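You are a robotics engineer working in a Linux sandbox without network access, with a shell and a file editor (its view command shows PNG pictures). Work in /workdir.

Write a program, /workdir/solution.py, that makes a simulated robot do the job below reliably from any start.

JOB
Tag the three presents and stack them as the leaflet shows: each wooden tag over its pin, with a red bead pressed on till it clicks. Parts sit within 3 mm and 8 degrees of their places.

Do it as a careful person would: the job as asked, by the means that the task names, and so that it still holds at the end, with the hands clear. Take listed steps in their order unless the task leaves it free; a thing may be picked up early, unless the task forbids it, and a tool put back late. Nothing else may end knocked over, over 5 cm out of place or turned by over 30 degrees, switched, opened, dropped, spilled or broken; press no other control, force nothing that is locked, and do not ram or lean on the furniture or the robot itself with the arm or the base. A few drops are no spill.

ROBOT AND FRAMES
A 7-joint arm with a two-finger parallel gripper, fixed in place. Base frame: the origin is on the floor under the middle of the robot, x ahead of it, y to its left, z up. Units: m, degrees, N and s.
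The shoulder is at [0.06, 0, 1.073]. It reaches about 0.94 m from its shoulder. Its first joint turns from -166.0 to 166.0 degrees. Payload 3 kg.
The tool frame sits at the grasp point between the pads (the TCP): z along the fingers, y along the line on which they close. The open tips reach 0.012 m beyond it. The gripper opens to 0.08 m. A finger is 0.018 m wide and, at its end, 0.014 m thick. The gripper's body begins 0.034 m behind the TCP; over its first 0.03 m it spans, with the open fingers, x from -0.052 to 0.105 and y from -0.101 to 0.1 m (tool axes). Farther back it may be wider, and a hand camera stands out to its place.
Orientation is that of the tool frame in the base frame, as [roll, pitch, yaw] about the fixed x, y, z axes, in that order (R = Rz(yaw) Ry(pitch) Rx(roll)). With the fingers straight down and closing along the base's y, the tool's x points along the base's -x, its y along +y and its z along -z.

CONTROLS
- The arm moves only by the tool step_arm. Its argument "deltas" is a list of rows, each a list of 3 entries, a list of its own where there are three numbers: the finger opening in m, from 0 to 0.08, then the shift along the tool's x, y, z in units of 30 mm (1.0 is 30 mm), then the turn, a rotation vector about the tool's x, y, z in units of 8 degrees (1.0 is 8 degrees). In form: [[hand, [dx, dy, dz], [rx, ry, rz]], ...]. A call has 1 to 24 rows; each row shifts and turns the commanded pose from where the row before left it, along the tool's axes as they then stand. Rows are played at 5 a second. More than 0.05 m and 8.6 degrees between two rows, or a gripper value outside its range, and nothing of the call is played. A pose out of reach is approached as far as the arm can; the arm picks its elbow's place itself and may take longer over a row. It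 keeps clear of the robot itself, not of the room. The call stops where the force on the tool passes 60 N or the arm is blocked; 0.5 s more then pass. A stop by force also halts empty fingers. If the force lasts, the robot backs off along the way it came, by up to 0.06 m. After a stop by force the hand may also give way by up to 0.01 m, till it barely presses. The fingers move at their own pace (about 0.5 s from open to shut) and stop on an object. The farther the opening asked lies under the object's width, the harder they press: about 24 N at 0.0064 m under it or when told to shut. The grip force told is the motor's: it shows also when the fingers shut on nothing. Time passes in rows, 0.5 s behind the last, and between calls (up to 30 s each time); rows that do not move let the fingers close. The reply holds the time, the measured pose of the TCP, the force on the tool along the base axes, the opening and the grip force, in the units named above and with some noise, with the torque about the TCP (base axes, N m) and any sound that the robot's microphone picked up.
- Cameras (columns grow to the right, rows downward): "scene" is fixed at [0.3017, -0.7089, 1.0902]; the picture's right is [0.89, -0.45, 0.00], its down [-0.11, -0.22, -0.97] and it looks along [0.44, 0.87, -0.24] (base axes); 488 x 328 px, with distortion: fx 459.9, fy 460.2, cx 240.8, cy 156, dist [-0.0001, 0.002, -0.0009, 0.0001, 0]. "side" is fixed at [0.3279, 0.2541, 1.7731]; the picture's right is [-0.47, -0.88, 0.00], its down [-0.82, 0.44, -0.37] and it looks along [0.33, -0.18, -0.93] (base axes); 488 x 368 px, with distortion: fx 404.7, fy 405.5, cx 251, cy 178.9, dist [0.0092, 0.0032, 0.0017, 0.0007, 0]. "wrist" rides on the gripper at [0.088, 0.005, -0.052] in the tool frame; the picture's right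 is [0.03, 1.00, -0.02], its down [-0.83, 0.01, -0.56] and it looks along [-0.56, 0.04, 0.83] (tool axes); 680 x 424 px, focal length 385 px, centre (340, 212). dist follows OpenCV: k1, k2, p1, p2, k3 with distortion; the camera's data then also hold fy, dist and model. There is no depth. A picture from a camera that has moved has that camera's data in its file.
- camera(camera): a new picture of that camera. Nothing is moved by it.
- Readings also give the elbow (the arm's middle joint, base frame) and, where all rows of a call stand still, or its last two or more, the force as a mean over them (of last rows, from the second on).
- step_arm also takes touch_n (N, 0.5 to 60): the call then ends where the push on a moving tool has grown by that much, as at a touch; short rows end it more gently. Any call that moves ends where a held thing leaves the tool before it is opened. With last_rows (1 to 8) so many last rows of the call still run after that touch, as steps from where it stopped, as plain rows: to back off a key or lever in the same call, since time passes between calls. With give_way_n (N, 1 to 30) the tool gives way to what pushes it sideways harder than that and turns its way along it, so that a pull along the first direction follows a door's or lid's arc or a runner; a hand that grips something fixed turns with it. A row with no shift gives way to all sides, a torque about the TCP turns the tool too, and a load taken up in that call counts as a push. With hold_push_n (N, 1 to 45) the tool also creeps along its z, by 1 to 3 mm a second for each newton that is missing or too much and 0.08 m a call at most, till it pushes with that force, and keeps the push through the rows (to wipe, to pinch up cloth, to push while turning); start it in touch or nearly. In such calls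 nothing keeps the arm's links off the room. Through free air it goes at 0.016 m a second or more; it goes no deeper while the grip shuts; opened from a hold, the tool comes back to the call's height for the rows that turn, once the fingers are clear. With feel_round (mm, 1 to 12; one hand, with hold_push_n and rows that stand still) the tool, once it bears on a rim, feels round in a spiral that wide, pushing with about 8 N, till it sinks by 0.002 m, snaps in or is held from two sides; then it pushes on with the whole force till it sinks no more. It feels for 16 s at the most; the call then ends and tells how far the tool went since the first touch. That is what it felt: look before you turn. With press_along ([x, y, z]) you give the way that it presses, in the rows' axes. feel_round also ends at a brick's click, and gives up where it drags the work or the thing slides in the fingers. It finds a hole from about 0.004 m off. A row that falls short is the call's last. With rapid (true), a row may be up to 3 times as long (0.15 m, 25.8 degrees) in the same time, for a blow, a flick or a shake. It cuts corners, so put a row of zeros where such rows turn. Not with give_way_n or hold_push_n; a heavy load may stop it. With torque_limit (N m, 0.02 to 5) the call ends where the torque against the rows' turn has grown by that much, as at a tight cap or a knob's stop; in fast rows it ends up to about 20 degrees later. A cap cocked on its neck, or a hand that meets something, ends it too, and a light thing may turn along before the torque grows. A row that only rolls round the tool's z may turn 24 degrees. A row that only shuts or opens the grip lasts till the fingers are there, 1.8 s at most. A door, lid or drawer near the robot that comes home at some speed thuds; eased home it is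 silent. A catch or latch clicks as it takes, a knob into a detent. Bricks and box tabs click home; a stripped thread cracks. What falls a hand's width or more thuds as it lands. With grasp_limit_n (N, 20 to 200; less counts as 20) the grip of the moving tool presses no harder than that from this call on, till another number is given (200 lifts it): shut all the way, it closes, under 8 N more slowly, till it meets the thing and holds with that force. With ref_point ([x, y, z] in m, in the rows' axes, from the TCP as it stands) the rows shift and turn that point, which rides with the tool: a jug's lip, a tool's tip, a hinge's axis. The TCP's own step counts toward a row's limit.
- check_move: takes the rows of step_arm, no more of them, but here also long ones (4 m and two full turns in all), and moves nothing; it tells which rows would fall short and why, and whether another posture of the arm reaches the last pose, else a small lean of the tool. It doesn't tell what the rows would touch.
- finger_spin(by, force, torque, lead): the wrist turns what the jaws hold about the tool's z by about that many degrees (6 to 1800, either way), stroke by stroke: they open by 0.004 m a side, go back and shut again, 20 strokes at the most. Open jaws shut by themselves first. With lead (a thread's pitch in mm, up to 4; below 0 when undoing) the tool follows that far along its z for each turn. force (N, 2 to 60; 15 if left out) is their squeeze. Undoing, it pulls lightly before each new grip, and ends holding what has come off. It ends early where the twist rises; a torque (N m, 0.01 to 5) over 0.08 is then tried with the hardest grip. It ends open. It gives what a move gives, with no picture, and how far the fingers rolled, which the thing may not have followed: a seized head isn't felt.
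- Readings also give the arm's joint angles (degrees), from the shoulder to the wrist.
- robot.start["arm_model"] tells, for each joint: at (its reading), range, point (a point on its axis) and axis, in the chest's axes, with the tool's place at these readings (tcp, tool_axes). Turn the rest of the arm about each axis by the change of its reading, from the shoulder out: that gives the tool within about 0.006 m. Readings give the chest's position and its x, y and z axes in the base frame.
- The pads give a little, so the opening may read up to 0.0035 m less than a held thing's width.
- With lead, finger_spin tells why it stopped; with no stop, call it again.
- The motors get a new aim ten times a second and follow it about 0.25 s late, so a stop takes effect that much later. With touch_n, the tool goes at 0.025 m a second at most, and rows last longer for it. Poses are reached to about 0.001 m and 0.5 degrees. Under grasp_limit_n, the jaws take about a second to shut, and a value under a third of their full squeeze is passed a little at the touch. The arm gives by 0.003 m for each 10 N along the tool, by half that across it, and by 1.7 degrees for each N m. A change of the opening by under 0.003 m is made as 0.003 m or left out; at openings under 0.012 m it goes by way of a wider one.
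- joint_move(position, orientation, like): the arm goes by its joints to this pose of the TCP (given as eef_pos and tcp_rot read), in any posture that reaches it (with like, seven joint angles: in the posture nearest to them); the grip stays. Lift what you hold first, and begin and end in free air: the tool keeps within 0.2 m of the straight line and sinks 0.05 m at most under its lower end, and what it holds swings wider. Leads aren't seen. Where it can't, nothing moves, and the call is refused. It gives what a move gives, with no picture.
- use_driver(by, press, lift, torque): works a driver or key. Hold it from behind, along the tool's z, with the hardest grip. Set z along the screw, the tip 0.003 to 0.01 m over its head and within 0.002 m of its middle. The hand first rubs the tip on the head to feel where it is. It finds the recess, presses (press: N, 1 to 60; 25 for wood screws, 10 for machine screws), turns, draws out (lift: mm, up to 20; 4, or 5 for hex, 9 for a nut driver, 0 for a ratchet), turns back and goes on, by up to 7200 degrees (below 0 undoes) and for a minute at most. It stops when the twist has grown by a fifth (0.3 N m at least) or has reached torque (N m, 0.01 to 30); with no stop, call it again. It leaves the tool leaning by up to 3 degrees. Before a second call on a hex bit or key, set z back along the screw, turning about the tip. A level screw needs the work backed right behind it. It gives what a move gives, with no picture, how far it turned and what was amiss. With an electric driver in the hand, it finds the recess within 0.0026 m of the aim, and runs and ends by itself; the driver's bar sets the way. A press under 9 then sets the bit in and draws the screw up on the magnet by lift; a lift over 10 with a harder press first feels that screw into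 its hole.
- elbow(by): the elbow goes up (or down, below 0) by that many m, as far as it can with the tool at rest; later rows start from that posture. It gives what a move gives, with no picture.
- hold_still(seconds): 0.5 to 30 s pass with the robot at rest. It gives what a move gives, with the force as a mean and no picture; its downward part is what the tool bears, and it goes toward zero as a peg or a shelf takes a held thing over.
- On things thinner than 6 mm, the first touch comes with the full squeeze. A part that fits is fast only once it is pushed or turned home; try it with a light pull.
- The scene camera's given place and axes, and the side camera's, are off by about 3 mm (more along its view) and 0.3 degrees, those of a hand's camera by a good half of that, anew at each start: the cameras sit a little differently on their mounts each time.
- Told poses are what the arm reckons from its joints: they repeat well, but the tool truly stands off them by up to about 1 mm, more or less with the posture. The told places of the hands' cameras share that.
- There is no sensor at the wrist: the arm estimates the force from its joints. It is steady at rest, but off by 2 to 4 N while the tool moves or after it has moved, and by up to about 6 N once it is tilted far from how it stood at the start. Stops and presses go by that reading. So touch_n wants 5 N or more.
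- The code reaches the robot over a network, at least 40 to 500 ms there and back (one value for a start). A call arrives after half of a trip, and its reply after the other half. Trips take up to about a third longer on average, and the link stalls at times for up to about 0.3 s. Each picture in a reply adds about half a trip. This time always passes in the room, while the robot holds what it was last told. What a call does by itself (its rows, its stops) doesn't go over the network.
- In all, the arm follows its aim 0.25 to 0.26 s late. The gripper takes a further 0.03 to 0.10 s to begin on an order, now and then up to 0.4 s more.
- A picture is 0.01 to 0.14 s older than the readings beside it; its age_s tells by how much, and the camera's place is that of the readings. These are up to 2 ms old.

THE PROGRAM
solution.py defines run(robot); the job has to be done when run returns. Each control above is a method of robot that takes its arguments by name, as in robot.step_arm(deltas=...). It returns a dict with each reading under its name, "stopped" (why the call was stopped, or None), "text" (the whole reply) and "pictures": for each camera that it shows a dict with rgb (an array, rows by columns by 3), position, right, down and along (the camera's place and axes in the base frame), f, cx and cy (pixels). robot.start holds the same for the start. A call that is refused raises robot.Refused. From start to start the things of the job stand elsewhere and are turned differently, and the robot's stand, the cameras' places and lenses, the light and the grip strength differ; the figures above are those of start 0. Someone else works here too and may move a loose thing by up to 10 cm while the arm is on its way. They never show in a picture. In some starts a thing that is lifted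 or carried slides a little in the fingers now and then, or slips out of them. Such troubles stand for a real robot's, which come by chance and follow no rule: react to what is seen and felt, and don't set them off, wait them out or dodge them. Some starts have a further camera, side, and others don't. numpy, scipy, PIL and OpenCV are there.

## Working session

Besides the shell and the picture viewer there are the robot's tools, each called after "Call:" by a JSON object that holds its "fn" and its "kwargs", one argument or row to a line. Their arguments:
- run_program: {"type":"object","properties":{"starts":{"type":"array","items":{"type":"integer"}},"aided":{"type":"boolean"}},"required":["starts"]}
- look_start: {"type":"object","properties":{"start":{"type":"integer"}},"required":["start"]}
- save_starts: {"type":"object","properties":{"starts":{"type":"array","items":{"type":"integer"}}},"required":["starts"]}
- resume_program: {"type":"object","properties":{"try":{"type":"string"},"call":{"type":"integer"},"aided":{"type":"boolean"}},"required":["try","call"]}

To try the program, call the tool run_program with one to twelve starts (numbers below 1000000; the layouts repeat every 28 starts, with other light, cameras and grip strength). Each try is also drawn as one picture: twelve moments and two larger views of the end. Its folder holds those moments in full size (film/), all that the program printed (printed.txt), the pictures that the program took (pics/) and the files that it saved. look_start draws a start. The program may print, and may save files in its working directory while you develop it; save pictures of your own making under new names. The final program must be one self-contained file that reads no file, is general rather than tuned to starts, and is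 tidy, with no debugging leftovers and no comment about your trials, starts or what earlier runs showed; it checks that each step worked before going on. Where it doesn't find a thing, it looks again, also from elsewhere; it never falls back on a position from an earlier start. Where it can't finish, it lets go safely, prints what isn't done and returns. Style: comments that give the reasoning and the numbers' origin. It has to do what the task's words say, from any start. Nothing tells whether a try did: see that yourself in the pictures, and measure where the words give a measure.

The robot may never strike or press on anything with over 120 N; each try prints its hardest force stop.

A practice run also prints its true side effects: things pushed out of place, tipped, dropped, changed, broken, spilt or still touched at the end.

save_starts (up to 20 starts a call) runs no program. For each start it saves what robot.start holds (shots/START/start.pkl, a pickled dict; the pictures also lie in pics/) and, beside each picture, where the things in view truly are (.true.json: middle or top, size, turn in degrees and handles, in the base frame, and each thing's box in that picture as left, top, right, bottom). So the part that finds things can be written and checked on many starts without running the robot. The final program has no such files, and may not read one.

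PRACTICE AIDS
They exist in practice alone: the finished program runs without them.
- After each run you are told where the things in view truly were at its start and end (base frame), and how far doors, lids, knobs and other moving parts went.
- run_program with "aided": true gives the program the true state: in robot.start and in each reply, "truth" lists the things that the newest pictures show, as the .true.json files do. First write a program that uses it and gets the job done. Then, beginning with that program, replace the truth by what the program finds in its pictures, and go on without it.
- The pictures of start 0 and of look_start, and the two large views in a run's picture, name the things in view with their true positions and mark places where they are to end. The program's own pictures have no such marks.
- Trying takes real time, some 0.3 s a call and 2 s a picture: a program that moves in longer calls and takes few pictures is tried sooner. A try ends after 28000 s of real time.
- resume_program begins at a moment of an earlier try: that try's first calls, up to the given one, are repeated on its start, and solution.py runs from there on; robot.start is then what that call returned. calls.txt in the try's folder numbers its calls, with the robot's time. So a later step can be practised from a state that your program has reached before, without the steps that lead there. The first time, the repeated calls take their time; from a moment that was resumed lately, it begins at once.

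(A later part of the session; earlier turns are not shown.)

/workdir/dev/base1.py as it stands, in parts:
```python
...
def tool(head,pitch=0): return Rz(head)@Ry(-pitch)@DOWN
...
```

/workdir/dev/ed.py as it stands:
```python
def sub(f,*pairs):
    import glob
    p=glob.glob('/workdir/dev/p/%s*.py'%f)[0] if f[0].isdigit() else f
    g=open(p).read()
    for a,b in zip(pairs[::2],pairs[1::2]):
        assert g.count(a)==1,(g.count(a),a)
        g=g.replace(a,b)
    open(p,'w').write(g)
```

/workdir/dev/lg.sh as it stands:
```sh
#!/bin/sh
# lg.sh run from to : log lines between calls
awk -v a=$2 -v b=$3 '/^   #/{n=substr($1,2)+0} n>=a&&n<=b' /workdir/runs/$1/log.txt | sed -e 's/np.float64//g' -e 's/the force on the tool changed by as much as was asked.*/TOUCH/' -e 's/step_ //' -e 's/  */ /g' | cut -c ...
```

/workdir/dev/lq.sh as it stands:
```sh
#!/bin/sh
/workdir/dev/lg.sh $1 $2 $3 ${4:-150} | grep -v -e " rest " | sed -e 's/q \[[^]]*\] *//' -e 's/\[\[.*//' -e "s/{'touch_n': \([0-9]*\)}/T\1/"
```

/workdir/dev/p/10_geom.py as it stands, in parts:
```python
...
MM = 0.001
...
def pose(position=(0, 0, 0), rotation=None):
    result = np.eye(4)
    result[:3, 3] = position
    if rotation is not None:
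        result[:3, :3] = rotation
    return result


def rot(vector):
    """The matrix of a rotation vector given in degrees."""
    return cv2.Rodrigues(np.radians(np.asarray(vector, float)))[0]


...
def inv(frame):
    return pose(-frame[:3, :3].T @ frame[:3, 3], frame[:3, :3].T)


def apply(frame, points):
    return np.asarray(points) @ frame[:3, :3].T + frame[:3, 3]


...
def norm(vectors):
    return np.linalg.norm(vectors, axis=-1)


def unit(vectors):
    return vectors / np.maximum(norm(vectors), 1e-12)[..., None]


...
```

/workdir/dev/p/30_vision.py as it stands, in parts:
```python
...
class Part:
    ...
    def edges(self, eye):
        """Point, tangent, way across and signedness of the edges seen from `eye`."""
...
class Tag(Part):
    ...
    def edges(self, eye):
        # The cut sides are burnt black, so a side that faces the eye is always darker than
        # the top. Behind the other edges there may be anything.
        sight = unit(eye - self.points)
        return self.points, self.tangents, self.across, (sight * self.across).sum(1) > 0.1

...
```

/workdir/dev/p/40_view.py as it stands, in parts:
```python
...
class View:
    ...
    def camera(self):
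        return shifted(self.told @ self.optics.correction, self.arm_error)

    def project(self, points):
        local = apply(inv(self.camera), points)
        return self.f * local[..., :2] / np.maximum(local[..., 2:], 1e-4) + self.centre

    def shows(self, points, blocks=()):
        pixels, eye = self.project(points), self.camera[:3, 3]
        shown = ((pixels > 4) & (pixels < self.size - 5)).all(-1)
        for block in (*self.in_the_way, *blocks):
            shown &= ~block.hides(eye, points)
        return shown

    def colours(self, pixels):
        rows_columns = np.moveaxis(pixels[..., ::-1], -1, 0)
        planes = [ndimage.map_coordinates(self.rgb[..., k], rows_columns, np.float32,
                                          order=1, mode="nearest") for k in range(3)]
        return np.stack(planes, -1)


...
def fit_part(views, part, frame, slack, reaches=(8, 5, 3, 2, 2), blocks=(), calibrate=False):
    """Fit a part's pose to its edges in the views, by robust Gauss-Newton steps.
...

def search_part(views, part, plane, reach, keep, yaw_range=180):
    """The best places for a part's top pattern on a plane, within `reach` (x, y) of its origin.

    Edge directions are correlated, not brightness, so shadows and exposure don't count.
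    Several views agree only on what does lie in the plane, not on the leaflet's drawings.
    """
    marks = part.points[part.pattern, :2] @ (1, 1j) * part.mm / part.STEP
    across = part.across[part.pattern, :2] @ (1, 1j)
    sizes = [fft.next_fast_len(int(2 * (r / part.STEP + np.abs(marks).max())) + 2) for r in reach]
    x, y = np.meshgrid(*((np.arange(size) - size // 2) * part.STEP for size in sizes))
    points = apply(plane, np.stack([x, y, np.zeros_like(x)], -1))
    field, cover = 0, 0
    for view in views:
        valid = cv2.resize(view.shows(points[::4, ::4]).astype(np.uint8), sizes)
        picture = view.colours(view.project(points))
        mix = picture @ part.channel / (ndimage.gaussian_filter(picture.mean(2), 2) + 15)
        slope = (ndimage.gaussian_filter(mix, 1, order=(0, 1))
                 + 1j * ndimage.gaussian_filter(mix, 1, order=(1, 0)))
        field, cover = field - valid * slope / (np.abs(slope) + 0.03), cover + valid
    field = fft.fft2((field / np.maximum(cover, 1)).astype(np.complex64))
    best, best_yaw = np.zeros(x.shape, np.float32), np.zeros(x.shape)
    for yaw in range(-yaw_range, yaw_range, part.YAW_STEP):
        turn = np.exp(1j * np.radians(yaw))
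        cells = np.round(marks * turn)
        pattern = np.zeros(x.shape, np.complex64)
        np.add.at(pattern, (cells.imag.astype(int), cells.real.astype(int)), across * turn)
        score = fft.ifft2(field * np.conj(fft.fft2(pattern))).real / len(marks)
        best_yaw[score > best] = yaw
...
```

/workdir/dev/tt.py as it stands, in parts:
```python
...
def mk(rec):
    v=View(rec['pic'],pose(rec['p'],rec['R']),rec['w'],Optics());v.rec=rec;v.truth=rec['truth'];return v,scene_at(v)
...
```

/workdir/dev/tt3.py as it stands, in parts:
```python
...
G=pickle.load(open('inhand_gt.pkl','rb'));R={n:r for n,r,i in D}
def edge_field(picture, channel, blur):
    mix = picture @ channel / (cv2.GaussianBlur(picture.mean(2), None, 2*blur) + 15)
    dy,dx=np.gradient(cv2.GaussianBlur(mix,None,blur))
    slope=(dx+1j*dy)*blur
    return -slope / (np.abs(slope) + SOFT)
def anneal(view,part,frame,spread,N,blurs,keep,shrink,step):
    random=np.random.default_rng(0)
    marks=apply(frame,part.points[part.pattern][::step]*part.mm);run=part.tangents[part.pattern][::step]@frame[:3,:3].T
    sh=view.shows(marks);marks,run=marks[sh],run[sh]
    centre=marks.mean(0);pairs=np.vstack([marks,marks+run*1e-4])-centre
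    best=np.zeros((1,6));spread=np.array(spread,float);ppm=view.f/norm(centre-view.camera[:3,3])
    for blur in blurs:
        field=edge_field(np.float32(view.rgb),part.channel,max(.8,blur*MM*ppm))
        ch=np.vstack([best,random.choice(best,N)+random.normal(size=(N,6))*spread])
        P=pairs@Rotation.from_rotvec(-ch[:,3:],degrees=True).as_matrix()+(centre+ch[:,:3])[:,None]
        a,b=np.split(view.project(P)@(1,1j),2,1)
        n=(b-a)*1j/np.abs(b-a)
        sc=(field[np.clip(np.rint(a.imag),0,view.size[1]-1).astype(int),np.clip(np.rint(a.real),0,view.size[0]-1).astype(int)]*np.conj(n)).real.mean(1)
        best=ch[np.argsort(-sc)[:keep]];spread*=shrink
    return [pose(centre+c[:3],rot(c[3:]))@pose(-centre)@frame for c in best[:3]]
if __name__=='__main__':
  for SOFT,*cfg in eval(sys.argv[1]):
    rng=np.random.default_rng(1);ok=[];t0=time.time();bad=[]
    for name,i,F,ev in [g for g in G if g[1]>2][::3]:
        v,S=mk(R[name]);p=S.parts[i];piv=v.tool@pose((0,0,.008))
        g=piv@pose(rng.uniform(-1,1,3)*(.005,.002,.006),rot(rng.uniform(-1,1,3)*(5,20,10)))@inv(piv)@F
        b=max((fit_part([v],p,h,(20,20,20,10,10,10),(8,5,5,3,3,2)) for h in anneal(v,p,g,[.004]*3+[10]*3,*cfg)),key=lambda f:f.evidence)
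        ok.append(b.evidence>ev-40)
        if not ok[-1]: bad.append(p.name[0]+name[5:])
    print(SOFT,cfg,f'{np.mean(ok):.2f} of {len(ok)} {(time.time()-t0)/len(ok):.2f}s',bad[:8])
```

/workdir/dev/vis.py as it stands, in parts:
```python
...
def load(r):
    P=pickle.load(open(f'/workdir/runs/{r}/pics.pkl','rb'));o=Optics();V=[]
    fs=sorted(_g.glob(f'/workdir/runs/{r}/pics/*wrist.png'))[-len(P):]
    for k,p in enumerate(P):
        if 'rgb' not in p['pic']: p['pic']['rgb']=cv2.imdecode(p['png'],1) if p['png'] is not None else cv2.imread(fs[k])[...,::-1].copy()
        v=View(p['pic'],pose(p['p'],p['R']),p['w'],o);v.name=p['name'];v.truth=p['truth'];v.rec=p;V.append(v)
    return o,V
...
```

```bash
cd /workdir/dev; cat > e8.py <<'E'
from ed import sub
sub('40',
'''def search_part(views, part, plane, reach, keep, yaw_range=180):
    """The best places for a part's top pattern on a plane, within `reach` (x, y) of its origin.

    Edge directions are correlated, not brightness, so shadows and exposure don't count.
    Several views''',
'''def edge_field(picture, channel, blur):
    """Which way a colour mix falls at each pixel, as x + iy; of length near 1 at any clear
    edge, so that shadows and exposure don't count."""
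    mix = picture @ channel / (ndimage.gaussian_filter(picture.mean(2), 2 * blur) + 15)
    slope = blur * (ndimage.gaussian_filter(mix, blur, order=(0, 1))
                    + 1j * ndimage.gaussian_filter(mix, blur, order=(1, 0)))
    return -slope / (np.abs(slope) + 0.03)


def poses_near(view, part, frame):
    """The poses within about 15 mm and 25 degrees of `frame` that best suit the picture.

    Matching each edge to its nearest goes wrong on a fretted outline from 2 mm off. So poses
    are drawn at random round the best so far, ever closer, in an ever sharper picture.
    """
    points, tangents, across, signed = part.edges(apply(inv(frame), view.camera[:3, 3]) / part.mm)
    chosen = np.flatnonzero(view.shows(apply(frame, points * part.mm)))
    if len(chosen) < 10:
        return []
    chosen = chosen[::len(chosen) // 120 + 1]
    marks = apply(frame, (points[chosen] + [0 * tangents[chosen], tangents[chosen],
                                            across[chosen]]) * part.mm)
    here, ahead, beyond = view.project(marks) @ (1, 1j)
    quarter_turn = 1j * np.sign(((beyond - here) * np.conj(ahead - here)).imag)
    centre = marks[0].mean(0)
    pixel = norm(centre - view.camera[:3, 3]) / view.f
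    random, best = np.random.default_rng(0), np.zeros((1, 6))
    for stage, blur in enumerate(np.array([3, 2, 1.5, 1.2, 1, 0.7, 0.5]) * MM):
        spread = np.array([7 * MM] * 3 + [12] * 3) * 0.6 ** stage
        changes = np.vstack([best, random.choice(best, 2000) + random.normal(0, spread, (2000, 6))])
        turns = Rotation.from_rotvec(-changes[:, 3:], degrees=True).as_matrix()
        here, ahead = view.project((marks[:2, None] - centre) @ turns + centre + changes[:, None, :3])
        column, row = np.moveaxis(np.clip(np.rint(here), 0, view.size - 1).astype(int), -1, 0)
        agreement = (edge_field(view.rgb, part.channel, max(0.8, blur / pixel))[row, column]
                     * np.conj(unit(ahead - here) @ (1, 1j) * quarter_turn)).real
        score = np.where(signed[chosen], agreement, UNS(agreement)).mean(1)
        best = changes[np.argsort(-score)[:30]]
    return [pose(centre + change[:3], rot(change[3:])) @ pose(-centre) @ frame for change in best[:3]]


def search_part(views, part, plane, reach, keep, yaw_range=180):
    """The best places for a part's top pattern on a plane, within `reach` (x, y) of its origin.

    Several views''',
'''        picture = view.colours(view.project(points))
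        mix = picture @ part.channel / (ndimage.gaussian_filter(picture.mean(2), 2) + 15)
        slope = (ndimage.gaussian_filter(mix, 1, order=(0, 1))
                 + 1j * ndimage.gaussian_filter(mix, 1, order=(1, 0)))
        field, cover = field - valid * slope / (np.abs(slope) + 0.03), cover + valid
''','''        field += valid * edge_field(view.colours(view.project(points)), part.channel, 1)
        cover += valid
''')
E
python3 e8.py
cat > tt4.py <<'E'
import tt,vis,sys
from tt import *
G=pickle.load(open('inhand_gt.pkl','rb'));R={n:r for n,r,i in D}
for nm,vis.UNS in (('abs',np.abs),('signed',lambda a:a),('half',lambda a:np.maximum(a,-.3*a))):
  for kind in (1,0):
    rng=np.random.default_rng(1);ok=[];t0=time.time();bad=[]
    for name,i,F,ev in [g for g in G if (g[1]>2)==kind][::(4 if kind else 3)]:
        v,S=mk(R[name]);p=S.parts[i];piv=v.tool@pose((0,0,.008))
        g=piv@pose(rng.uniform(-1,1,3)*(.012,.008,.012),rot(rng.uniform(-1,1,3)*(15,20,20)))@inv(piv)@F
        b=max((fit_part([v],p,h,(20,20,20,10,10,10),(12,8,8,5,5,3,3,2)) for h in [g]+poses_near(v,p,g)),key=lambda f:f.evidence)
        ok.append(b.evidence>ev-40)
        if not ok[-1]: bad.append(p.name[0]+name[5:]+f'/{b.score:.2f}')
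    print(nm,f'{np.mean(ok):.2f} of {len(ok)} {(time.time()-t0)/len(ok):.2f}s',bad[:8])
E
python3 tt4.py
```

```text
abs 0.65 of 37 0.70s ['n0:33/0.67', 'n7:26/0.91', 'n1:45/0.85', 'c15:37/0.52', 'n17:35/0.81', 'n20:31/0.79', 'r21:36/0.68', 'n21:53/0.90']
abs 0.91 of 23 0.63s ['g25:12/0.20', 's8:18/0.13']
signed 0.95 of 37 0.65s ['n2:35/0.53', 'r21:36/0.82']
signed 0.74 of 23 0.61s ['g0:10/0.49', 's0:16/0.22', 's1:24/0.09', 'g20:16/0.45', 'g25:12/0.20', 's8:18/0.11']
half 0.84 of 37 0.67s ['n15:30/0.89', 'c15:37/0.65', 'r21:36/0.66', 'r21:44/0.81', 'n21:53/0.54', 'r5:33/0.45']
half 0.78 of 23 0.63s ['s1:24/0.55', 'g20:16/0.39', 'g25:12/0.20', 'g5:11/0.76', 's8:18/0.24']
```

```bash
cd /workdir/dev; grep -n "UNS\|def poses_near\|def edge_field" p/*.py; diff <(cat old/p015/*.py) <(cat p/*.py) | grep -c '^[<>]'; ./lg.sh 016_start5 1 60 130 | head -60
```

```text
p/40_view.py:157:def edge_field(picture, channel, blur):
p/40_view.py:166:def poses_near(view, part, frame):
p/40_view.py:192:        score = np.where(signed[chosen], agreement, UNS(agreement)).mean(1)
53awk: fatal: cannot open file `/workdir/runs/016_start5/log.txt' for reading: No such file or directory
```

```bash
cd /workdir/dev; cat x1.py | head -60; head -c 3500 ../runs/016_start5/printed.txt
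```

```text
import pickle
def run(robot):
    arm=Arm(robot);out=[];rng=np.random.default_rng(0)
    for r,h in((0.55,0),(0.73,60),(0.66,180)):
        T=hand_pose(polar(45,r,0.92),45+h)
        arm.aim=arm.tool;arm.move(*arm.sweep(T),rest=1)
        def rec(tag,step,**k):
            arm.move(shifted(arm.aim,np.array(step)*MM),**k);out.append((r,tag,(arm.aim-T)[:3,3]/MM,(arm.tool-T)[:3,3]/MM))
        o=outward(T[:3,3]);t=np.cross(UP,o)
        for name,d in(('rad',o),('tan',t)):
            for s in [.3]*6+[-.3]*8+[0,0]: rec(name,d*s,rest=1)
        for s in [.3]*4+[-.3]*6: rec('rad+down',o*s-UP*1.5,rest=1)
        for s in [.3]*4+[-.3]*6: rec('tan+down',t*s-UP*1.5,rest=1)
        for s in [.3]*4+[-.3]*6: rec('both+down T',(t+o)*s-UP*1.5,touch_n=6)
    pickle.dump(out,open('x.pkl','wb'))
```

```bash
cd /workdir/dev; ./lq.sh 015_start8 52 58; echo; ./lq.sh 015_start5 103 111
```

```text
 #52 96.1 n=8 T8 [167.4 723.4 792. ] F [0.3, -2.4, -0.1] w 71.0 
 #53 97.3 n=2 [167.4 723.4 792. ] F [0.34, -2.5, 0.1] w 51.1 
 #54 98.3 n=2 [167.2 723.3 812.9] F [1.3, -2.2, -3.3] w 51.1 
 #55 pic 18
 TRUTH starry present (0.167, 0.723, 0.805) 77.0 0
starry present fit 0.985 192.0 [167.5 723.3 820.8] yaw 77.4 tilt 0.2 True 
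hold change [ 0.1 -0.3 -0.1] yaw 0.1 tilt 0.5
 #56 100.2 n=23 [234.4 692. 908. ] F [-0.2, -1.7, -1.0] w 0.0 stopped in row 6: the held thing left the tool; the com
 #57 101.2 n=2 [234.4 692. 908.1] F [-0.24, -1.78, -1.78] w 0.0 
SETBACK the starry present slipped out of the fingers
 #58 102.1 n=2 [234.4 691.7 928.5] F [0.5, -1.8, -2.8] w 0.0 

 #103 171.8 n=2 [384.3 465.8 823.4] F [1.9, -1.7, 0.5] w 0.0 
 #104 172.8 n=2 [383.5 464.3 822.1] F [1.9, -1.2, 0.8] w 0.0 
 #105 173.7 n=2 [383.6 465.7 823.3] F [2.0, -1.9, 0.2] w 0.0 
 #106 174.7 n=2 [383.3 464.2 823.3] F [2.1, -1.4, 0.1] w 0.0 
 #107 175.7 n=2 [383.6 465.5 823.6] F [2.2, -1.9, 0.3] w 0.0 
 #108 176.7 n=2 [383.7 464.5 822.3] F [2.1, -1.3, 0.8] w 0.0 
 #109 178.5 n=6 T6 [383.6 464.6 813.8] F [2.0, -0.4, 2.2] w 0.0 
 #110 pic 27
 TRUTH reindeer tag (0.373, 0.452, 0.796) 73.0 0
SETBACK the reindeer tag slipped out of the fingers
 #111 179.5 n=2 [383.5 464.3 834.3] F [0.5, -0.2, -1.1] w 0.0 
```

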